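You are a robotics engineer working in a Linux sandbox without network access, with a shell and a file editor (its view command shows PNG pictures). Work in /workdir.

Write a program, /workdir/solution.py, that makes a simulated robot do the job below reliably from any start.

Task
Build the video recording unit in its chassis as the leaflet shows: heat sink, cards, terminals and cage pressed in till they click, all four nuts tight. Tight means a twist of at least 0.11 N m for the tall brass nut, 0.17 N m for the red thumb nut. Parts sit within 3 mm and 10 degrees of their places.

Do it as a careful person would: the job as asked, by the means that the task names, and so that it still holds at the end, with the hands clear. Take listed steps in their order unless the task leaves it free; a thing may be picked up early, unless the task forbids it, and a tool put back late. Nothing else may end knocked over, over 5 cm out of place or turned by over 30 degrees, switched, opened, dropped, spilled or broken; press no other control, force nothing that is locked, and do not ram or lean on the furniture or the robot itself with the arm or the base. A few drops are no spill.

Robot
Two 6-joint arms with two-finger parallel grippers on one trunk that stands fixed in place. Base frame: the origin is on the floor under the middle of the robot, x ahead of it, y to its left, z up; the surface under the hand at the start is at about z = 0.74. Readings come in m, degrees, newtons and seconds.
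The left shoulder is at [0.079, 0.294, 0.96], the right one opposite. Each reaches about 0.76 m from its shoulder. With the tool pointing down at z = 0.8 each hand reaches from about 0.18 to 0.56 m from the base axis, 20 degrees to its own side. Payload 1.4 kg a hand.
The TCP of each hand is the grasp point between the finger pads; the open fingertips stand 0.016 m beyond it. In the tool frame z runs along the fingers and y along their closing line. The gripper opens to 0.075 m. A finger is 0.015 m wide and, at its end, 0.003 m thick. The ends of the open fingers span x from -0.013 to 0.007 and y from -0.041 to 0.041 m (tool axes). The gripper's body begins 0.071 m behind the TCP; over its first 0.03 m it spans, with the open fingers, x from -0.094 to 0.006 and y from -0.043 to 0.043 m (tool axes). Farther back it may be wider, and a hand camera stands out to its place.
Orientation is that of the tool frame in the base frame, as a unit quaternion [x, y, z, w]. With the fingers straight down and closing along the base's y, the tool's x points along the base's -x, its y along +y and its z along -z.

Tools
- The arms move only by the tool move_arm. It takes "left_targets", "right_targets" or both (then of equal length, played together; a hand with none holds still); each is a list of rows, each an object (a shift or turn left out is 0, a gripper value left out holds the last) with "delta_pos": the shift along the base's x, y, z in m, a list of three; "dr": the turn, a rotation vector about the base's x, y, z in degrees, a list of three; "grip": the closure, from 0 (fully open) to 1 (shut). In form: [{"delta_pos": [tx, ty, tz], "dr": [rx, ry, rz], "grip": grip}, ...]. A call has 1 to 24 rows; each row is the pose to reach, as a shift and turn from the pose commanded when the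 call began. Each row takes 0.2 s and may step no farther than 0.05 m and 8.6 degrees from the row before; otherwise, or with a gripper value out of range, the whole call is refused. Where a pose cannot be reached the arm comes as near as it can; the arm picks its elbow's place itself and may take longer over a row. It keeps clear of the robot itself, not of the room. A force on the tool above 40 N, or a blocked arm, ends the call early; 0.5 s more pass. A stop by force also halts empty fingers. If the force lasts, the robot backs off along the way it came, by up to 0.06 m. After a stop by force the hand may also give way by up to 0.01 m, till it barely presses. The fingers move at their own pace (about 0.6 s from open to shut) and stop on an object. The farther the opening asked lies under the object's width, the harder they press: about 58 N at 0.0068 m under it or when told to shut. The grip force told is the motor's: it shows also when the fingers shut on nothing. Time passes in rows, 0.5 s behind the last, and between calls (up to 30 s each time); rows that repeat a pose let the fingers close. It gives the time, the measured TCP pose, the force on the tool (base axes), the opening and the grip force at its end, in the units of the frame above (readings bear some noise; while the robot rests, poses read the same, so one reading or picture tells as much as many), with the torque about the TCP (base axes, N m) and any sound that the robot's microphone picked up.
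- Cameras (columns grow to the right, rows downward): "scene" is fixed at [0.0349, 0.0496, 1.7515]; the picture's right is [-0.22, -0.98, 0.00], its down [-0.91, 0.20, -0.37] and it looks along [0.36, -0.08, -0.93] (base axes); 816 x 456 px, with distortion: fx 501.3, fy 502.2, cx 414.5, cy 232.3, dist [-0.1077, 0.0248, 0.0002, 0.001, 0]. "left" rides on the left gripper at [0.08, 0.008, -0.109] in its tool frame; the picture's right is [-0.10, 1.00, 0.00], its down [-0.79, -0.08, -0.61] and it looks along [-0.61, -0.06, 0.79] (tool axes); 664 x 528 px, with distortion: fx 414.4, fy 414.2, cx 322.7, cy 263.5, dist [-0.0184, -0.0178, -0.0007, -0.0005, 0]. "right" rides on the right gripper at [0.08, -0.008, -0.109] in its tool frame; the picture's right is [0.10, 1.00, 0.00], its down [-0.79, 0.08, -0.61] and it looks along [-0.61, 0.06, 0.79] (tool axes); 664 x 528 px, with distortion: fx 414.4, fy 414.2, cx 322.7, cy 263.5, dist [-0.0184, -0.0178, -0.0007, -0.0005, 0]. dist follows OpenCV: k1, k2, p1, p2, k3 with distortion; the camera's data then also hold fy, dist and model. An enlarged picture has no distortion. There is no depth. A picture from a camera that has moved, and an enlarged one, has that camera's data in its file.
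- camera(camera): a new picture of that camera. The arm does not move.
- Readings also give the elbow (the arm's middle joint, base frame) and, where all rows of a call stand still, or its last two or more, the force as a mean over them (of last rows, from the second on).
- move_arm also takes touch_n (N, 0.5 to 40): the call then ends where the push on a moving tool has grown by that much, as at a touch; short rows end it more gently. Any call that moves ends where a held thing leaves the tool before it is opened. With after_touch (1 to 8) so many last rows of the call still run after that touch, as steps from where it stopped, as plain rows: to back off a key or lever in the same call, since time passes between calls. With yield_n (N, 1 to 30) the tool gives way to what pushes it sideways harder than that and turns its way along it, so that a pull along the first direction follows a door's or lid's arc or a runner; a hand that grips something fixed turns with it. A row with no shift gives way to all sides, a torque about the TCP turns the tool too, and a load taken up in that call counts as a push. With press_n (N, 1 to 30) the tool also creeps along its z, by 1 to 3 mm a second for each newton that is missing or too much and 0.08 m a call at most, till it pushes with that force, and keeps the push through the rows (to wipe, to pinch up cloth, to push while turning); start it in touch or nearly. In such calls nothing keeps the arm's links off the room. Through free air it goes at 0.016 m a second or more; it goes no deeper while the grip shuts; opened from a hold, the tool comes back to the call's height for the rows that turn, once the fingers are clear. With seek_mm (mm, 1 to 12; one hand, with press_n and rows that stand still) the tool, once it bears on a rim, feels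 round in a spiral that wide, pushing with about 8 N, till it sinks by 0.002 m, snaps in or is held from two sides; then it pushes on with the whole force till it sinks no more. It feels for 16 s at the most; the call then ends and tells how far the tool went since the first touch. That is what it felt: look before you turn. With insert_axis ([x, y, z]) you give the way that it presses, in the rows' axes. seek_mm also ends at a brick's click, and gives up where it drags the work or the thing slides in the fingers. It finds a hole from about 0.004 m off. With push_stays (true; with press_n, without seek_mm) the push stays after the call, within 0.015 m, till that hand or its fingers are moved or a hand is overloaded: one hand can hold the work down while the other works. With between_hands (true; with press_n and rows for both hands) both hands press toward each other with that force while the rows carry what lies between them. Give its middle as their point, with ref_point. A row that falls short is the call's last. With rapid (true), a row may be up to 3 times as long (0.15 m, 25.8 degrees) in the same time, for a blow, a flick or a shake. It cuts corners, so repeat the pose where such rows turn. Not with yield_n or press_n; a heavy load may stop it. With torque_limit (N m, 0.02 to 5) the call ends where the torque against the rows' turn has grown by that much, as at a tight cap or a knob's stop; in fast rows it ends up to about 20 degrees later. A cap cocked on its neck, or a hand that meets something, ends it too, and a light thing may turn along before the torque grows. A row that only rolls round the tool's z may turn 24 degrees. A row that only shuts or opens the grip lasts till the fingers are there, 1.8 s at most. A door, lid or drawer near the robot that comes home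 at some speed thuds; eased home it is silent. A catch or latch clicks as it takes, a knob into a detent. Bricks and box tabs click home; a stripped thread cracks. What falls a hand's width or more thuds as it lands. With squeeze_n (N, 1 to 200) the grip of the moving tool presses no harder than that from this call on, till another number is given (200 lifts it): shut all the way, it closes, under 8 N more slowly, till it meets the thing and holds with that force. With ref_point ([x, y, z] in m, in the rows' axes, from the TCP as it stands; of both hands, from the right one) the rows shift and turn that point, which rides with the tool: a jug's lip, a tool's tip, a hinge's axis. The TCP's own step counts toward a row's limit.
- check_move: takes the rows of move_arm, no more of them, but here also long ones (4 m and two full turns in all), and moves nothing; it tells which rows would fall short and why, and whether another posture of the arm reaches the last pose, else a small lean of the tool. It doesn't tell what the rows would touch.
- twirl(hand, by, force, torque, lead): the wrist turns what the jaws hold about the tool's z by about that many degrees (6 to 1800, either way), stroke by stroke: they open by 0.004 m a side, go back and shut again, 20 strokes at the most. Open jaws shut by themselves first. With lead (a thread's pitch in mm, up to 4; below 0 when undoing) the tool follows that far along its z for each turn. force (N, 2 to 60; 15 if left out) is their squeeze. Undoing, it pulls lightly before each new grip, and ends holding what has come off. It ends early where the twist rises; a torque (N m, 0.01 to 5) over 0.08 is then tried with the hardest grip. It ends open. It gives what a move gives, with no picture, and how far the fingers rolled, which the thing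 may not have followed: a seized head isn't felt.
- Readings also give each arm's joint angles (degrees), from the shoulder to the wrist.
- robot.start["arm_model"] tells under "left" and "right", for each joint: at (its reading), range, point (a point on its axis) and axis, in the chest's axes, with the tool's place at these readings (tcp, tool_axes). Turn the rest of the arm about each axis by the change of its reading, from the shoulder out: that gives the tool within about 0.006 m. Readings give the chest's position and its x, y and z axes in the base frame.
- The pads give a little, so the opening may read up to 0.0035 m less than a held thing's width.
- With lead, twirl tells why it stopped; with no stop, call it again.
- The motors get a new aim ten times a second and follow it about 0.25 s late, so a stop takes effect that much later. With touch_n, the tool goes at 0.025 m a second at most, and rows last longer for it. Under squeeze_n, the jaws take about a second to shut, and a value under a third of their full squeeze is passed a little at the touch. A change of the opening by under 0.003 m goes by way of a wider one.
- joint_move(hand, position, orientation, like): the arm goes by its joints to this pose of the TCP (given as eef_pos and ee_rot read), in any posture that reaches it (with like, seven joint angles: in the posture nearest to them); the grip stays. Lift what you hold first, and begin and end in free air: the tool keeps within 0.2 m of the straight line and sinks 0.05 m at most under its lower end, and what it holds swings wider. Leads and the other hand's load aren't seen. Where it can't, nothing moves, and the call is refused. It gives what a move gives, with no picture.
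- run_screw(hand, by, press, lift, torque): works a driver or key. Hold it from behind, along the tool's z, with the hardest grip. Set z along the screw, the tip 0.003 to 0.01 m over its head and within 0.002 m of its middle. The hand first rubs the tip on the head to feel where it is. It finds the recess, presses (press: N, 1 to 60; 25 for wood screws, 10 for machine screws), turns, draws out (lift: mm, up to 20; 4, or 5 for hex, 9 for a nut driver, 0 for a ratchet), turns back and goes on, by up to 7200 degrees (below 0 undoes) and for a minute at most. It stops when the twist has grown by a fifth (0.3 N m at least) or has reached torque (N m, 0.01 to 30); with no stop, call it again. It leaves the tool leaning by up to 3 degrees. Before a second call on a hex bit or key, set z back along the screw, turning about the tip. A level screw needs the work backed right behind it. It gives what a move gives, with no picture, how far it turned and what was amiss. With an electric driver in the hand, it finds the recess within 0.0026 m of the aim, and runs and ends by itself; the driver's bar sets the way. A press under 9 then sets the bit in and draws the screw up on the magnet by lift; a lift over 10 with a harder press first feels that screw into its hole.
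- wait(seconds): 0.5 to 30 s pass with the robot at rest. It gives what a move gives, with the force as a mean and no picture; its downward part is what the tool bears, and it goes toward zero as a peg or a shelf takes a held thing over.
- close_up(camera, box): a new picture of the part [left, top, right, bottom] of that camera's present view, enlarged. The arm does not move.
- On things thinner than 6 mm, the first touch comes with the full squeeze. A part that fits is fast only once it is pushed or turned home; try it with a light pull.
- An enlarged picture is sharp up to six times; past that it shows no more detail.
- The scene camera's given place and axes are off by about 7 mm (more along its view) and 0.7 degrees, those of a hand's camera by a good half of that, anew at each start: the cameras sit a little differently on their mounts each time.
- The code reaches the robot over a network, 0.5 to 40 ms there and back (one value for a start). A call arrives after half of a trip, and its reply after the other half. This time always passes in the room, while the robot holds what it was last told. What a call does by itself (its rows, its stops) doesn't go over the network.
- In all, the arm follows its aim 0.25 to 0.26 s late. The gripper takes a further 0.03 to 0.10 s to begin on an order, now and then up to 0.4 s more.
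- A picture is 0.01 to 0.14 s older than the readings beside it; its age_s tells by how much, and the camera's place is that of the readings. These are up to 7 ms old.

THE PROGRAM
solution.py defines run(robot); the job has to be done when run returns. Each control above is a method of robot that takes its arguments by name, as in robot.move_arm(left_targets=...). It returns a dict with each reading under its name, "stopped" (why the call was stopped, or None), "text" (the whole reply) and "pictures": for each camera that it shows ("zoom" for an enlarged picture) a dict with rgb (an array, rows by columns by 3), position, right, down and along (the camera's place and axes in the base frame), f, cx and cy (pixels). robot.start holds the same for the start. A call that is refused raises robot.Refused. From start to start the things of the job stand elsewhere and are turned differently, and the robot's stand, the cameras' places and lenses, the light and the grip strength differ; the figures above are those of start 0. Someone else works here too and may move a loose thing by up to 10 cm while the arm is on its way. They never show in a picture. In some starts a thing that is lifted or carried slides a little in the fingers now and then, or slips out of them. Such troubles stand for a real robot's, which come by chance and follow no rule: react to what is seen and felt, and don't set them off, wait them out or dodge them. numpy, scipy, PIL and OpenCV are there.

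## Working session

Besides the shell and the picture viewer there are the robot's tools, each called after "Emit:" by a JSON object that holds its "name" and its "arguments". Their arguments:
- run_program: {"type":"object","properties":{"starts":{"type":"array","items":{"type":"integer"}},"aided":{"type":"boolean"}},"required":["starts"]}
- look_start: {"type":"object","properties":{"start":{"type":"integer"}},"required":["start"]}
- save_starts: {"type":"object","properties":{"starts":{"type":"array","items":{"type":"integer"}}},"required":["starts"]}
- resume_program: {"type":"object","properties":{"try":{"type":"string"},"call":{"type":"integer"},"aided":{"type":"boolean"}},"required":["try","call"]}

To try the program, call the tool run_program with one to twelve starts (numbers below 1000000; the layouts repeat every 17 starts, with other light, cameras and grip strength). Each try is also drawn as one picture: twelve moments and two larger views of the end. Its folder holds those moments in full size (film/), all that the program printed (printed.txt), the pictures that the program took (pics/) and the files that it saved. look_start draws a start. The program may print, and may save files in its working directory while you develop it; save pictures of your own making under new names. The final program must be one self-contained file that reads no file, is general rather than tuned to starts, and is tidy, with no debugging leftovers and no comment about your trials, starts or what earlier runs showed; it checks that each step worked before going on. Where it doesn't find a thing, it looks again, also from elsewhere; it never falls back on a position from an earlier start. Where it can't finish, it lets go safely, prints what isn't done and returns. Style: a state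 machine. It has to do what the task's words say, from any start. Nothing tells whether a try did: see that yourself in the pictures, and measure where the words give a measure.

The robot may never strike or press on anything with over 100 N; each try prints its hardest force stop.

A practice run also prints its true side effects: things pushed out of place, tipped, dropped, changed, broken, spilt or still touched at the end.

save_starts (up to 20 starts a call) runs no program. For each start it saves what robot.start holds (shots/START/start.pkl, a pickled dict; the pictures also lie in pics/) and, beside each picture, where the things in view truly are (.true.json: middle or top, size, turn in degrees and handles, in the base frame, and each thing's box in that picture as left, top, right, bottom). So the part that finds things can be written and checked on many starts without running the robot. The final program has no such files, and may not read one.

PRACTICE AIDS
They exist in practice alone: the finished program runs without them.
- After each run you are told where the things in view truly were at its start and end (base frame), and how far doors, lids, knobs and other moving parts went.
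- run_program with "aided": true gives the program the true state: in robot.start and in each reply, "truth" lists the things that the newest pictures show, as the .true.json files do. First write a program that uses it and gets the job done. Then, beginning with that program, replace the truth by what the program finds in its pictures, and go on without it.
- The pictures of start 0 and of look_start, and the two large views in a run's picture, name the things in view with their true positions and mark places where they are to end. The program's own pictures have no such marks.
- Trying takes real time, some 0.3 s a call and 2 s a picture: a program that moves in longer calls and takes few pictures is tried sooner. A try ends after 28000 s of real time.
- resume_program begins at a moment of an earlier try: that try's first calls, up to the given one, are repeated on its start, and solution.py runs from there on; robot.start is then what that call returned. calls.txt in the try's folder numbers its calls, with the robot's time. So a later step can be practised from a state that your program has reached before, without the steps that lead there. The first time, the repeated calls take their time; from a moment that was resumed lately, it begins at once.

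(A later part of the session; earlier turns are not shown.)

```bash
cd /workdir && wc -l src/*.py && cat dev/cfg.json
```

```text
   265 src/a_geometry.py
   164 src/b_models.py
   276 src/c_vision.py
    89 src/d_kinematics.py
   122 src/e_world.py
   289 src/f_arm.py
    83 src/g_motion.py
    79 src/h_sight.py
   227 src/i_search.py
   285 src/j_bench.py
   342 src/k_plan.py
   163 src/l_hands.py
    74 src/m_nuts.py
   460 src/p_job.py
  2918 total
{"keep":0,"hook":"/workdir/tmp/h7.py","full":["3","8","9","15","16","21","22","23","30"],"until":"t>2100"}
```

```bash
cd /workdir && cat src/p_job.py
```

```text
# ------------------------------------------------------------------------------------------------ state machine

class Seat:
    """Where a part belongs and how it is made fast. It enters at the height of the mouth, which is depth above
    its place, and it has to come straight down through the headroom."""

    def __init__(self, kind, place, mouth, fastening=None, headroom=0):
        self.kind, self.place, self.fastening = kind, np.array(place, float), fastening
        self.depth = mouth - self.place[2]
        self.headroom = max(headroom, self.depth + 6)

    def holds(self, T, leniency=1.0):
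        """Whether a part at T sits here; a nut may stand higher on its thread."""
        model, seated = MODELS[self.kind], pose(self.place)
        T = like(self.kind, T, seated)
        off = apply(T, model.middle) - apply(seated, model.middle)
        off[2] -= np.clip(off[2], 0, THREAD * (self.fastening == "thread"))
        return np.linalg.norm(off) < leniency * (2 + model.radius / 80) and gap(T, seated)[1] < 6.5 * leniency


TOP = BOARD_Z + PCB
LEAFLET = [Seat("board", BOARD_AT, STUD_TOP), *(Seat("brass nut", (*stud, TOP), STUD_TOP, "thread") for stud in STUDS),
           Seat("coin cell", (-6, -5, TOP), 18.7), Seat("heat sink", (6, 39, 12.6), 14.6, "click"),
           Seat("power card", (20, 77, TOP), 18.6, "click"), Seat("memory card", (-28, 27, TOP), 18.7, "click"),
           *(Seat("terminal", (46, y, TOP), 17.4, "click") for y in (57, 25)),
           Seat("fan", (-48, 40, FLOOR_Z), 20), Seat("filter", (-58, 40, FLOOR_Z), 19.7),
           Seat("cage", (0, -60, FLOOR_Z), 15, "click"), *(Seat("disk", (0, y, 8.7), 28) for y in (-44, -76)),
           Seat("lid", (0, 0, LID_Z), LID_Z + POST_TOP - SHOULDER_Z, headroom=POST_TOP - LID_Z + 6),
           *(Seat("red nut", (*post, LID_Z + LID_HEIGHT), POST_TOP, "thread") for post in POSTS)]


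# Where a part is aimed at in successive tries: along the camera's line of sight and across it.
DITHER = ((0, 0), (0, 0), (2, 0), (-2, 0), (3.8, 0), (-3.8, 0), (0, 1.5), (0, -1.5))


class State(enum.Enum):
    FIND_KIT = "find_kit"
    SURVEY = "survey"
    NEXT_STEP = "next_step"
    SEARCH = "search"
    LOCATE = "locate"
    PLAN = "plan"
    APPROACH = "approach"
    GRIP = "grip"
    CARRY = "carry"
    ALIGN = "align"
    LOWER = "lower"
    PRESS = "press"
    RELEASE = "release"
    INSPECT = "inspect"
    REACH_NUT = "reach_nut"
    TURN_NUT = "turn_nut"
    TEST_NUT = "test_nut"
    RECOVER = "recover"
    GIVE_UP = "give_up"
    FINISH = "finish"
    DONE = "done"


class Progress:
    """How far one step of the leaflet has got."""

    def __init__(self):
        self.thing = self.move = self.origin = self.lost_at = self.stroke = self.free_twist = None
        self.aside, self.fast = np.zeros(3), False
        self.looks = self.plans = self.regrasps = self.troubles = self.misgrips = self.misfits = self.misfits_before = 0
        self.strokes = self.turned = self.firm = 0


class Job:
    """Each state is a method that does one step, checks it and returns the next state."""

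    def __init__(self, robot):
        self.robot, self.state, self.rng = robot, State.FIND_KIT, np.random.default_rng(0)
        self.arms, self.arm, self.bench = {}, None, None
        self.todo, self.now = list(LEAFLET), Progress()

    def step(self):
        try:
            self.state = getattr(self, self.state.value)()
        except Exception as trouble:
            print(f"Trouble in {self.state.value}: {trouble}")
            debug(f"TROUBLE in {self.state.value}: {trouble}", *[] if isinstance(trouble, Trouble) else ["CRASH", __import__("traceback").format_exc()])  #d
            self.now.troubles += 1
            self.now.misgrips += self.state is State.GRIP
            self.now.misfits += self.state in (State.LOWER, State.PRESS)
            self.state = {State.GIVE_UP: State.FINISH, State.FINISH: State.DONE}.get(self.state, State.RECOVER)

    @property
    def seat(self):
        return self.todo[0]

    @property
    def depth(self):
        """How far above the end of the move the part begins to enter its place."""
        move = self.now.move
        if move.onto == "seat":
            return self.seat.depth - (apply(move.end, MODELS[self.seat.kind].middle) - apply(move.rest, MODELS[self.seat.kind].middle))[2]
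        return HOLDERS[move.onto][2] if move.onto in HOLDERS else 0

    def park(self, arm):
        travel(arm, self.bench.relief() if arm is self.arm else self.bench.fog(), PARK * (SIDES[arm.side], 1, 1, 1, 1, 1))

    def use(self, arm):
        """Lets this arm work: the other one gets out of its way, and the first time its errors are learnt."""
        if arm is not self.arm:
            self.park(next(other for other in self.arms.values() if other is not arm))
            self.arm = arm
        if arm.mount is arm.told_mount:
            measure_mount(arm)
        for _ in range(8):
            if arm.known:
                return
            postures = [sighting[0] for sighting in arm.calibration.sightings]
            travel(arm, self.bench.fog(), chassis_vantage(arm, self.bench.fog(), postures, self.rng))
            view, score = self.bench.look(arm)
            debug(f"{arm.side} sighting {score:.2f}")  #d
            if arm.known:
                self.bench.place_trunk(arm.kit)
                self.bench.examine(arm, view)
        raise Trouble(f"the {arm.side} camera does not find the kit")

    def go_and_look(self, offer, loyalty, points=None):
        """Takes the arm with the best offer (tool pose and worth) there. Gives its picture and that worth."""
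        while True:
            offers = [(*offer(arm), arm) for arm in self.arms.values()]
            T, worth, arm = max(offers, key=lambda each: each[1] * (loyalty if each[2] is self.arm else 1))
            debug(f"search {arm.side} gains {[round(o[1]) for o in offers]} missing {[k for k in SIGNS if self.bench.missing(k)]}")  #d
            if T is None:
                raise Trouble("no place to look from")
            known = arm.known
            self.use(arm)
            if known:
                travel(arm, self.bench.fog(), T)
                return self.bench.look(arm, points)[0], max(each[1] for each in offers)

    def explore(self, interest):
        """Looks from where most of the interesting cells show. Gives how much that was worth."""
        self.now.looks += 1
        view, worth = self.go_and_look(lambda arm: self.bench.best_vantage(arm, interest, self.rng), 2.5)
        self.bench.examine(self.arm, view)
        return worth

    def lose(self, fallen_at=None):
        """The part is not where it was thought to lie, or it has fallen: it is sought round that place."""
        place = self.now.thing.middle if fallen_at is None else fallen_at
        self.bench.misses += [(self.seat.kind, place)] * (fallen_at is None)
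        self.bench.forget(self.now.thing)
        self.now.thing, self.now.lost_at, self.now.looks = None, place * (1, 1, 0), 0
        self.now.troubles += 1
        return State.SEARCH

    def find_kit(self):
        kit = find_kit(View(self.robot.start["pictures"]["scene"])).T
        self.arms = {side: Arm(self.robot, side, kit) for side in SIDES}
        self.arm, self.bench = self.arms["right"], Bench(kit)
        return State.SURVEY

    def survey(self):
        if not self.arms["left"].known:
            self.use(self.arms["left"])
        if any(map(self.bench.missing, SIGNS)) and self.now.looks < 12 and self.explore(np.ones(len(CELLS_SEARCHED))) > 25:
            return State.SURVEY
        return State.NEXT_STEP

    def next_step(self):
        self.now = Progress()
        self.bench.place_trunk(self.arm.kit)
        debug("==", *([self.seat.kind, self.seat.place] if self.todo else ["all done"]))  #d
        return State.SEARCH if self.todo else State.FINISH

    def search(self):
        now, bench, kind = self.now, self.bench, self.seat.kind
        if now.troubles > 20 or now.looks > 24:
            return State.GIVE_UP
        if bench.loose(kind):
            now.thing = next((thing for thing in bench.loose(kind) if thing.aloft and not thing.located), None)
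            return State.LOCATE if now.thing else State.PLAN
        if now.looks == 10:
            bench.misses = []
        interest = np.ones(len(CELLS_SEARCHED))
        if now.lost_at is not None:
            interest = 0.05 + 3 * np.exp(-0.5 * (np.linalg.norm(CELLS_SEARCHED - now.lost_at, axis=1) / 70) ** 2)
        if now.lost_at is None and now.looks < 6 or now.looks % 3 != 1:
            self.explore(interest)
        else:
            place = self.rng.choice(CELLS_SEARCHED) if now.lost_at is None else now.lost_at + (now.looks - 1) * self.rng.normal(0, 4, 3)
            place[2] = max(bench.base(place, 60), 0)
            now.looks += 1
            view, _ = self.go_and_look(lambda arm: bench.side_vantage(arm, place, 60, [eye for eye, _ in bench.looks], self.rng), 1.5)
            bench.examine(self.arm, view)
            if not bench.loose(kind):
                bench.rummage(self.arm, view, kind, place)
        return State.SEARCH

    def locate(self):
        """Measures a part from two sides."""
        thing, views, whites = self.now.thing, [], []
        place, radius = thing.middle, thing.model.radius
        while len(views) < 2:
            eyes = [view.T[:3, 3] for view in views]
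            views.append(self.go_and_look(lambda arm: self.bench.side_vantage(arm, place, radius, eyes, self.rng), 1.5,
                                          around(place, 1.6 * radius + 8))[0])
            whites.append(self.arm.white)
        found = self.bench.triangulate(thing, views, whites)
        debug(f"  located {found.score:.2f} c{found.colour:.2f} s{found.shown:.2f} at {found.T[:3, 3].round(1)} up {found.T[2, :3]}")  #d
        if found.score < 0.5 or found.colour < 0:
            return self.lose()
        thing.T, thing.located = found.T, True
        if self.seat.fastening != "click" and self.seat.holds(found.T, 3 if self.now.turned >= 720 else 1.15):
            return self.accept(found.T)
        return State.PLAN

    def plan(self):
        now, held = self.now, self.arm.load is not None
        prices = {side: 0.7 * (arm is not self.arm) for side, arm in self.arms.items()}
        prices.update(regrasp=REGRASP, delay=1 + 4 * now.regrasps, direct=60 * (held and now.misfits - now.misfits_before > 2))
        offers = [(*plan(self.bench, self.arms, thing, self.seat, prices, self.rng), thing)
                  for thing in ([now.thing] if now.thing else self.bench.loose(self.seat.kind))]
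        cost, move, now.thing = min(offers, key=lambda offer: offer[0])
        now.plans += 1
        if move is None and not held and not now.thing.located:
            return State.LOCATE
        if move is None and not held and now.plans < 12:
            debug("no plan, so it is something else")  #d
            return self.lose()
        if move is None or now.plans > 24:
            debug("no plan")  #d
            return State.GIVE_UP
        now.move, now.misfits_before = move, now.misfits
        debug(f"plan {cost:.1f} {move.side} w{move.width:.0f} lean {angle((move.start @ move.pick)[:3, 2], -Z):.0f}>{angle((move.end @ move.grip)[:3, 2], -Z):.0f} onto {move.onto} {now.thing.middle.round()} > {move.end[:3, 3].round()}")  #d
        return State.CARRY if held else State.APPROACH

    def approach(self):
        """Goes over the part and looks whether it still lies as planned."""
        thing, move = self.now.thing, self.now.move
        arm = self.arms[move.side]
        self.use(arm)
        arm.opening, relief = WIDEST, self.bench.relief()
        travel(arm, relief, above(arm, relief, move.start @ move.pick, 24, hand_shell(arm.side, WIDEST), 5))
        found = self.bench.identify(arm, look_at(self.bench, arm, thing), thing.kind, thing.middle, thing)
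        planned = move.start
        shift, turn = gap(like(thing.kind, found.T, planned), planned, thing.model.middle)
        debug(f"  seen {found.score:.2f} c{found.colour:.2f} s{found.shown:.2f} moved {shift:.1f} {turn:.1f}")  #d
        if found.shown < 0.3 and found.score < 0.7:
            return State.GRIP if thing.located else State.LOCATE
        if found.score < 0.52 or found.colour < 0:
            return self.lose()
        if max(shift, turn) > 12 and not convincing(found):
            return State.LOCATE
        thing.T, move.start = found.T, like(thing.kind, found.T, planned)
        fits = feasible(arm, self.bench.relief(), move.start @ move.pick, move.width + 3)
        if max(shift, turn) < 12 and fits and arm.reach((move.end @ move.grip)[None])[0] > 0.5:
            return State.GRIP
        return State.GRIP if shift < 2 and turn < 3 and self.now.plans % 3 == 0 else State.PLAN

    def grip(self):
        now = self.now
        now.origin, now.fast, now.turned = now.move.start, False, 0
        take(self.bench, self.arm, now.thing, now.move)
        return State.CARRY

    def carry(self):
        arm, relief, move = self.arm, self.bench.relief(), self.now.move
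        tool = like(arm.load.kind, move.end, move.end @ move.grip @ arm.load.T) @ inv(arm.load.T)
        self.now.aside = way_down(arm, relief, tool, self.depth + 8)
        travel(arm, relief, above(arm, relief, shifted(tool, self.now.aside), self.depth + 10, arm.shell(), 4 + 0.06 * arm.load.model.radius))
        return State.ALIGN

    def align(self):
        """Brings the part close over its place, by what the hand's camera shows of both."""
        arm, goal, height = self.arm, self.now.move.end, self.depth + 8
        for again in range(3):
            slid, tool = look_at_load(self.bench, arm), hold_at(arm, goal)
            if slid and not feasible(arm, self.bench.relief(), tool, arm.width + 1) or arm.reach(tool[None])[0] < -2 and self.now.plans % 3:
                return State.PLAN
            foot, high = foot_of(arm), load_offset(arm, goal)[2]
            start = within_reach(arm, hold_at(arm, goal, height), foot)
            if again == 2 or (np.divide(gap(start, arm.T, foot), (7, 2.5)) < 1).all():
                break
            if high > height + 12:
                arm.glide([within_reach(arm, shifted(hold_at(arm, goal, h), self.now.aside), foot) for h in (high, height)], 8, foot)
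            arm.settle(start, 3, 2, foot)
        return State.LOWER

    def lower(self):
        """Sets the part down, and rubs it round where it meets the rim of its place."""
        arm, now, depth = self.arm, self.now, self.depth
        fastening = self.seat.fastening if now.move.onto == "seat" else None
        sight = unit((arm.T @ arm.mount)[:3, 2] * (1, 1, 0) + 0.01 * X)
        goal = shifted(now.move.end, np.array([sight, np.cross(Z, sight)]).T @ DITHER[now.misfits % len(DITHER)])
        foot, bottom = foot_of(arm), THREAD * (fastening == "thread")
        arm.heard, level = "", max(depth - 6, bottom - 1, 0)
        arm.glide([within_reach(arm, hold_at(arm, goal, depth + 3), foot), hold_at(arm, goal, level)], 2.5, foot)
        debug(f"  lowered to {level:.1f}: {load_offset(arm, now.move.end).round(1)} {arm.heard}")  #d
        if now.move.onto == "ground":
            return State.RELEASE
        for again in range(2):
            if load_offset(arm, goal)[2] < depth - 3.5:
                arm.glide([hold_at(arm, goal, bottom)], 3, foot)
                level = bottom
            push(arm, hold_at(arm, goal, level), 2.5)
            if fastening == "click" and "snap" in arm.heard:
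                return State.PRESS
            look_at_load(self.bench, arm)
            high = load_offset(arm, goal)[2]
            debug(f"  seen at {load_offset(arm, now.move.end).round(1)}")  #d
            if high < (depth - 3 if fastening else max(2, 0.45 * depth * again)) or again and fastening == "click":
                return State.PRESS if fastening == "click" else State.RELEASE
            if not again:
                wiggle(arm, hold_at(arm, goal, high), 3, 2.5)
        raise Trouble(f"the {arm.load.kind} does not go in")

    def press(self):
        """Pushes harder and harder till the part clicks."""
        arm = self.arm
        tool = hold_at(arm, self.now.move.end)
        for force in range(6, 31, 3):
            if "snap" in arm.heard or not push(arm, tool, force, np.clip((force - 12) / 20, 0, 0.7)):
                break
            if np.linalg.norm(arm.miss(tool, foot_of(arm))[:2]) > 4 + force / 6:
                break
        self.now.fast = "snap" in arm.heard
        if not self.now.fast:
            raise Trouble(f"the {arm.load.kind} does not click")
        return State.RELEASE

    def release(self):
        now = self.now
        now.thing = let_go(self.bench, self.arm)
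        withdraw(self.bench, self.arm)
        now.thing.T, now.thing.aloft = now.move.rest, now.move.onto == "seat"
        now.regrasps += 1
        if now.fast:
            return self.accept(now.thing.T)
        return State.INSPECT if now.move.onto == "seat" else State.PLAN

    def inspect(self):
        """Looks whether the part sits in its place."""
        arm, thing, seat = self.arm, self.now.thing, self.seat
        play = THREAD / 2 * (seat.fastening == "thread")
        thing.T = pose(seat.place + play * Z * (not self.now.fast))
        view = look_at(self.bench, arm, thing)
        covers = arm.cover() + self.bench.covers(view.T[:3, 3], thing.middle, 1.5 * thing.model.radius, thing)
        found = fit(thing.model, [view], thing.T, trust((0.8, 0.8, 1 + play), 2), blurs_for(thing.model)[1:], covers)
        judged(thing.model, found, view, covers, arm.white)
        snap(f"seated {found.score:.2f}", view, [(thing.model, found.T), (self.bench.unit(), HERE)], covers + [(thing.model, found.T)])  #d
        debug(f"  seated {found.score:.2f} c{found.colour:.2f} s{found.shown:.2f} n{found.count} off {difference(found.T, like(thing.kind, pose(seat.place), found.T)).round(1)}")  #d
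        if found.score > 0.55 and found.colour > 0 and found.shown > 0.1 and seat.holds(found.T):
            return self.accept(found.T)
        return State.LOCATE

    def accept(self, T):
        """The part is in its place at T. A nut is done only when it is tight and has come down."""
        now, seat = self.now, self.seat
        if seat.fastening == "thread" and not (now.fast and T[2, 3] < seat.place[2] + 2.5):
            now.thing.T, now.fast, now.troubles = pose(seat.place + THREAD / 2 * Z), False, now.troubles + 1
            return State.REACH_NUT if now.troubles < 20 else State.GIVE_UP
        now.thing.T, now.thing.seated = pose(seat.place), True
        self.todo.pop(0)
        return State.NEXT_STEP

    def reach_nut(self):
        """Puts the fingers round a nut that stands on its thread, with the longest turn ahead of them."""
        now, nut = self.now, self.now.thing
        prices = {side: 0.7 * (arm is not self.arm) for side, arm in self.arms.items()}
        stroke = now.stroke = best_stroke(self.arms, self.bench.relief(nut), nut.kind, nut.T[:3, 3], prices)
        if stroke is None:
            return State.GIVE_UP
        arm, relief, middle = stroke.arm, self.bench.relief(), len(stroke.tools) // 2
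        debug(f"  stroke {arm.side} {stroke.degrees} lean {angle(stroke.tools[0][:3, 2], -Z):.0f}")  #d
        self.use(arm)
        travel(arm, relief, above(arm, relief, stroke.tools[middle], 20, hand_shell(arm.side, WIDEST), 4))
        look_at(self.bench, arm, nut)
        arm.opening = stroke.width + 2 * NUT_GAP
        descend(arm, stroke.tools[middle], 16)
        arm.glide(list(stroke.tools[middle::-1]))
        arm.close(NUT_SQUEEZE)
        twists = stroke.turn(8)
        now.free_twist, now.firm = min(np.median(twists), 0.12), 0
        debug(f"  first twists {twists.round(2)} w {arm.width:.1f} sq {arm.squeeze}")  #d
        return State.TURN_NUT

    def turn_nut(self):
        now = self.now
        now.stroke.regrip()
        twist = now.stroke.turn()[0] - now.free_twist
        now.strokes, now.turned = now.strokes + 1, now.turned + now.stroke.degrees
        debug(f"   stroke {now.turned:.0f} twist {twist:.2f} off {difference(self.arm.T, now.stroke.tools[-1]).round(1)} sq {self.arm.squeeze} {self.arm.heard}")  #d
        if now.turned > 20 * 360:
            return State.GIVE_UP
        tight = TIGHT[self.seat.kind]
        due = now.turned > FREE_TURN and (twist > tight or now.strokes % 4 == 0)
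        return State.TEST_NUT if due or twist > 2 * tight or self.arm.slipped else State.TURN_NUT

    def test_nut(self):
        """Turns in stages and reads the twist. The nut is tight when it bears enough in two turns running,
        or far more than that all through one."""
        now, tight = self.now, TIGHT[self.seat.kind]
        now.stroke.regrip()
        twists = now.stroke.turn(8) - now.free_twist
        now.turned += now.stroke.degrees
        now.firm = now.firm + 1 + (np.median(twists) > 1.5 * tight) if np.quantile(twists, 0.85) > 1.2 * tight else 0
        debug(f"  test {now.turned:.0f} twists {twists.round(2)} sq {self.arm.squeeze} {self.arm.heard}")  #d
        if now.firm < 2:
            return State.TEST_NUT if now.firm else State.TURN_NUT
        now.fast, now.stroke = True, None
        part_fingers(self.bench, self.arm, now.thing)
        withdraw(self.bench, self.arm)
        return State.INSPECT

    def recover(self):
        """Gets the hand clear after a trouble and takes the step up again where that is safe."""
        arm, now = self.arm, self.now
        if now.troubles > 20:
            return State.GIVE_UP
        if not self.arms["left"].known:
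            return State.SURVEY
        if arm.load and arm.width > EMPTY:
            rise(arm, self.depth + 8)
            return State.CARRY if now.misfits - now.misfits_before < 3 and now.troubles % 5 else State.PLAN
        dropped = arm.load and apply(arm.T, arm.load.middle)
        if arm.opening == 0 and arm.width > EMPTY:
            part_fingers(self.bench, arm, now.thing)
        withdraw(self.bench, arm)
        if dropped is not None:
            return self.lose(dropped)
        if now.stroke:
            now.stroke = None
            return State.INSPECT
        if now.thing and (now.thing.aloft or now.misgrips % 3 == 2):
            return State.LOCATE
        return State.SEARCH

    def give_up(self):
        """Puts a held part back where it was taken and gets the hand clear."""
        arm, relief = self.arm, self.bench.relief()
        debug(f"GIVE UP {self.seat.kind}")  #d
        if arm.load and arm.width > EMPTY:
            tool = self.now.origin @ inv(arm.load.T)
            travel(arm, relief, above(arm, relief, tool, 25, arm.shell(), 4))
            arm.glide([tool], 4.0)
            let_go(self.bench, arm)
        elif arm.opening == 0:
            part_fingers(self.bench, arm, self.now.thing)
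        withdraw(self.bench, arm)
        return State.FINISH

    def finish(self):
        self.park(self.arm)
        return State.DONE


def run(robot):
    np.empty(30_000_000, np.uint8)
    job = Job(robot)
    while job.state is not State.DONE:
        job.step()
    print("Not done: " + ", ".join(seat.kind for seat in job.todo) if job.todo else "The unit is built.")
```

```bash
cd /workdir && cat src/m_nuts.py src/l_hands.py
```

```text
# ----------------------------------------------------------------------------------------------- turning the nuts

STROKE_STEP, LONGEST_STROKE, NUT_GAP, NUT_SQUEEZE = 3.75, 105.0, 3.0, 44.0
TIGHT = {"brass nut": 0.11, "red nut": 0.17}
THREAD, FREE_TURN = 4.5, 1800


class Stroke:
    """The tool poses of a clockwise turn about a nut's axis, and the arm that makes it."""

    def __init__(self, arm, tools, width, nut):
        self.arm, self.tools, self.width, self.nut = arm, tools, width, nut
        self.degrees = STROKE_STEP * (len(tools) - 1)

    def postures(self, order, force=(0, 0, 0)):
        tools = self.tools[::order]
        steps = sorted({1, *range(1, len(tools), 2), len(tools) - 1})
        return [self.arm.posture(tools[k], force, apply(inv(tools[k]), self.nut)) for k in steps]

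    def regrip(self):
        """Opens the fingers, turns back round the nut and shuts them."""
        arm = self.arm
        if arm.slipped:
            stopped_at = arm.T
            arm.open(self.width + 2 * NUT_GAP)
            arm.learn_aim(stopped_at)
            debug("   after slip", difference(arm.T, stopped_at).round(1))  #d
        aims = [arm.aim] + arm.rows(self.postures(-1))
        if not arm.send(aims + aims[-1:] * 2, [self.width + 2 * NUT_GAP] * (len(aims) + 1) + [0], squeeze_n=NUT_SQUEEZE):
            raise Trouble("the arm was stopped at the nut")

    def turn(self, stages=1):
        """Turns the nut in so many stages, or till the fingers slip. Gives the twist (N m) that it bears after each."""
        arm, postures, twists = self.arm, np.array(self.postures(1, -1.5 * Z)), []
        if not shut_on(arm, self.width):
            raise Trouble("the fingers did not close on the nut")
        for stage in np.array_split(postures, min(stages, len(postures))):
            if not arm.steer(stage) and not arm.slipped:
                raise Trouble("the arm was stopped at the nut")
            twists.append(arm.moment[2] + np.cross(arm.T[:3, 3] - self.nut, arm.force)[2] / 1000)
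            if arm.slipped:
                break
        return np.array(twists)


def longest_run(free):
    """The indices of the longest unbroken run of true values round a circle."""
    ends = np.flatnonzero(np.diff(np.r_[0, free, free, 0])).reshape(-1, 2)
    return np.arange(*max(ends, key=np.ptp, default=(0, 0)))[:len(free)] % len(free)


def best_stroke(arms, relief, kind, place, prices):
    """The longest and safest turn that one of the arms can make at a nut."""
    grips, most = grips_of(kind), int(LONGEST_STROKE / STROKE_STEP) + 1
    nuts = np.array([pose(place, spin(-a * Z)) for a in np.arange(0, 360, STROKE_STEP)])
    useful = (grips.poses[:, 2, 2] < -0.5) & (grips.poses[:, 1, 1] > 0) & (grips.group % 2 == 0)
    useful &= grips.cost < grips.least(grips.cost)[grips.group] + 0.35
    best, stroke = 0, None
    for (side, arm), number in itertools.product(arms.items(), np.flatnonzero(useful)):
        tools, width = nuts @ grips.poses[number], grips.width[number]
        spare = arm.reach(tools) - LEEWAY
        for rough in (True, False):
            if (spare > 0).sum() * STROKE_STEP + 30 < best:
                spare[:] = 0
            room = relief.room(tools[spare > 0], hand_shell(side, width + 2 * NUT_GAP, rough))
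            spare[spare > 0] = np.minimum(spare[spare > 0], 3 * (room - 0.7))
        for least, bonus in ((0, 0), (2, 12), (5, 24), (10, 30)):
            run = longest_run(spare > least)
            run = run[max(len(run) - most, 0) // 2:][:most]
            worth = STROKE_STEP * (len(run) - 1) + bonus - 10 * (grips.cost[number] + prices[side])
            if len(run) > 3 and worth > best:
                best, stroke = worth, Stroke(arm, tools[run], width, np.array(place))
    return stroke

# ------------------------------------------------------------------------------------------- taking and putting

SQUEEZE, EMPTY = 50.0, 0.6


def within_reach(arm, T, point=(0, 0, 0)):
    """The tool pose, leant about a point of the tool as little as the arm needs to take it."""
    waist = np.radians(arm.readings(T)[0])
    poses = np.array([turned(T, sign * a * at(np.sin(waist), -np.cos(waist), 0), apply(T, point))
                      for a in np.arange(0, 25, 0.5) for sign in (1, -1)])
    spare = np.minimum(arm.reach(poses), LEEWAY / 2)
    return poses[spare.argmax()]


def above(arm, relief, T, least, shell, room):
    """The lowest tool pose, at least so high above T, at which a shell has that much room."""
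    for height in np.arange(least, 160, 4):
        lifted = within_reach(arm, shifted(T, height * Z))
        if relief.room(lifted[None], shell)[0] > room:
            break
    return lifted


def widest_gap(arm, relief, T, width, most):
    """How far each finger can stand off a part without coming near other things."""
    gaps = np.arange(1.0, min(most, (WIDEST - width) / 2) + 0.1, 0.5)
    rooms = np.array([relief.room(T[None], hand_shell(arm.side, width + 2 * g))[0] for g in gaps])
    return gaps[np.argmax(np.minimum(gaps, rooms + 0.5) + 0.01 * gaps)]


def way_down(arm, relief, T, height):
    """The sideways shift that leaves the hand and its load the most room as they come down to a height over T."""
    shifts = np.array([0 * X] + [r * spin(a * Z) @ X for r in (4, 8) for a in range(0, 360, 45)])
    rooms = [relief.room(np.array([shifted(T, shift + h * Z) for h in np.arange(height, height + 90, 12)]), arm.shell()).min()
             for shift in shifts]
    return shifts[np.argmax(np.minimum(rooms, 6) - 0.1 * np.linalg.norm(shifts, axis=1))]


def feasible(arm, relief, T, width):
    """Whether the arm can take a tool pose with the fingers that far apart."""
    return arm.reach(T[None])[0] > 0.5 and relief.room(T[None], hand_shell(arm.side, width) * np.float32([1, 1, 1, 0]))[0] > -0.3


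def rise(arm, height):
    arm.settle(within_reach(arm, shifted(arm.T, height * Z)), 5, 2)


def look_at(bench, arm, thing):
    """A picture enlarged to the place where a part was last known to lie."""
    return bench.look(arm, around(thing.middle, 1.4 * thing.model.radius + 5))[0]


def descend(arm, tool, height):
    """Comes straight down to a tool pose from that high above it."""
    arm.settle(within_reach(arm, shifted(tool, height * Z)))
    arm.glide([tool], 5.0)
    for _ in range(2):
        if arm.miss(tool)[2] > -3.5 and np.abs(arm.miss(tool)).max() > 1.3:
            arm.glide([tool])
    debug(f"  at grip: miss {arm.miss(tool).round(1)} {gap(tool, arm.T)[1]:.1f} force {arm.force}")  #d
    if np.abs(arm.miss(tool)).max() > 3:
        raise Trouble("the fingers did not get round the part")


def shut_on(arm, width):
    return max(width - 4, 0.25 * width) < arm.width < width + 2.5


def take(bench, arm, thing, move):
    """From above the part: goes down round it, shuts the fingers and lifts it."""
    tool, model = move.start @ move.pick, thing.model
    arm.opening = move.width + 2 * widest_gap(arm, bench.relief(thing), tool, move.width, 6)
    tips = apply(tool, [(x, 0, FINGER[0][0]) for x in (FINGER[0][1], FINGER_FRONT)])[:, 2].min()
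    descend(arm, tool, apply(move.start, model.corners)[:, 2].max() + 6 - tips)
    x, _, z, _, turn, _ = difference(inv(move.start @ move.grip) @ arm.T, HERE)
    arm.close(SQUEEZE)
    debug(f"  closed: width {arm.width:.1f} of {move.width:.1f} squeeze {arm.squeeze} miss {arm.miss(tool).round(1)}")  #d
    askew = angle(move.pick[:3, 1], move.grip[:3, 1])
    if not shut_on(arm, move.width + 0.2 * askew):
        raise Trouble(f"the fingers did not close on the {thing.kind}")
    bench.things.remove(thing)
    arm.load = Thing(thing.kind, inv(move.grip @ pose((x, 0, z), spin(turn * Y))))
    arm.anchor = arm.load.T
    rise(arm, 22 + 0.017 * askew * model.radius)


def look_at_load(bench, arm):
    """Learns from one pair of pictures where the arm is and how the part sits in its fingers.
    Tells whether the part has slid from where the fingers took it."""
    load, model, T = arm.load, arm.load.model, arm.T
    if arm.width < EMPTY:
        raise Trouble(f"the {load.kind} has slipped out")
    view, _ = bench.look(arm, around(apply(T, load.middle), 1.3 * model.radius + 14))
    covers = arm.cover()[:1] + bench.covers(view.T[:3, 3], apply(T, load.middle), model.radius + 10)
    view.T, covers = arm.mount, [(other, inv(arm.T) @ where) for other, where in covers]
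    blurs, tcp = (1.2, 0.8, 0.5, 0.3, max(0.22, model.radius / 300)), np.zeros(3)
    found = fit(model, [view], load.T, trust((1.2, 0.3, 1.2), (1.5, 2.5, 1.5)), blurs, covers, tcp, arm.anchor)
    starts = slide(model, view, [turned(load.T, a * Y, tcp) for a in range(-30, 31, 6)], 14, 0.7, covers)[:3]
    other = max([found] + [fit(model, [view], start, trust((5, 0.4, 5), (1.5, 12, 1.5)), blurs, covers, tcp, arm.anchor)
                           for _, start in starts], key=lambda f: f.score)
    slid = other.score > found.score + 0.06 and evidence(model, other, view, covers) > 1.15 * evidence(model, found, view, covers)
    debug(f"  held {found.score:.2f}/{other.score:.2f} e{evidence(model, found, view, covers):.0f}/{evidence(model, other, view, covers):.0f} from anchor {difference((other if slid else found).T @ inv(arm.anchor), HERE).round(1)}", "SLID" * slid)  #d
    load.T = other.T if slid else found.T
    arm.anchor = load.T if slid else arm.anchor
    snap(f"held {found.score:.2f}/{other.score:.2f}", view, [(model, load.T), (bench.unit(), inv(arm.T))], covers + [(model, load.T)])  #d
    return slid


def foot_of(arm):
    """The point of the tool's frame that is level with the load's lowest point and under its middle."""
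    held, model = arm.T @ arm.load.T, arm.load.model
    return apply(inv(arm.T), [*apply(held, model.middle)[:2], apply(held, model.corners)[:, 2].min()])


def hold_at(arm, goal, height=0.0):
    """The tool pose that holds the load so far above a pose."""
    return shifted(like(arm.load.kind, goal, arm.T @ arm.load.T), height * Z) @ inv(arm.load.T)


def load_offset(arm, goal):
    """The shift and turn by which the load is off a pose."""
    held = arm.T @ arm.load.T
    return difference(held, like(arm.load.kind, goal, held))


def push(arm, T, force, slant=0.0):
    """Presses the load down with a force, slanted by a share of the hand's lean, while the tool keeps to T."""
    foot = foot_of(arm)
    done = arm.steer([arm.posture(T, force * unit(slant * T[:3, 2] - (1 - slant) * Z), foot)], 0, 0)
    debug(f"   push {force:.0f}: off {(-arm.miss(T, foot)).round(1)} turn {difference(arm.T, T)[3:].round(1)} F {arm.force} w {arm.width:.1f} {arm.heard}")  #d
    return done


def wiggle(arm, T, force, sideways):
    """Rubs the load round a pose under a light push, so that it finds its way in."""
    foot = foot_of(arm)
    pulls = [spin(a * Z) @ X * sideways * min(a / 360, (1080 - a) / 120, 1) for a in range(60, 1081, 60)]
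    arm.steer([arm.posture(T, pull - force * Z, foot) for pull in pulls], 0)
    debug(f"   wiggle: off {(-arm.miss(T, foot)).round(1)} turn {difference(arm.T, T)[3:].round(1)} {arm.heard}")  #d


def withdraw(bench, arm):
    """Rises clear with empty fingers and opens them."""
    arm.unload()
    arm.settle(above(arm, bench.relief(), arm.T, 20, hand_shell(arm.side, WIDEST), 3), 5, 2)
    arm.open(WIDEST)


def part_fingers(bench, arm, but=None):
    """Stops pressing and opens the fingers as far as there is room."""
    arm.steer([arm.q], 0)
    width = arm.width + 1.2
    arm.open(width + 2 * widest_gap(arm, bench.relief(but), arm.T, width, 5))


def let_go(bench, arm):
    """Opens the fingers. Gives the part as it should now lie."""
    thing = Thing(arm.load.kind, arm.T @ arm.load.T)
    arm.unload()
    part_fingers(bench, arm)
    bench.things.append(thing)
    return thing
```

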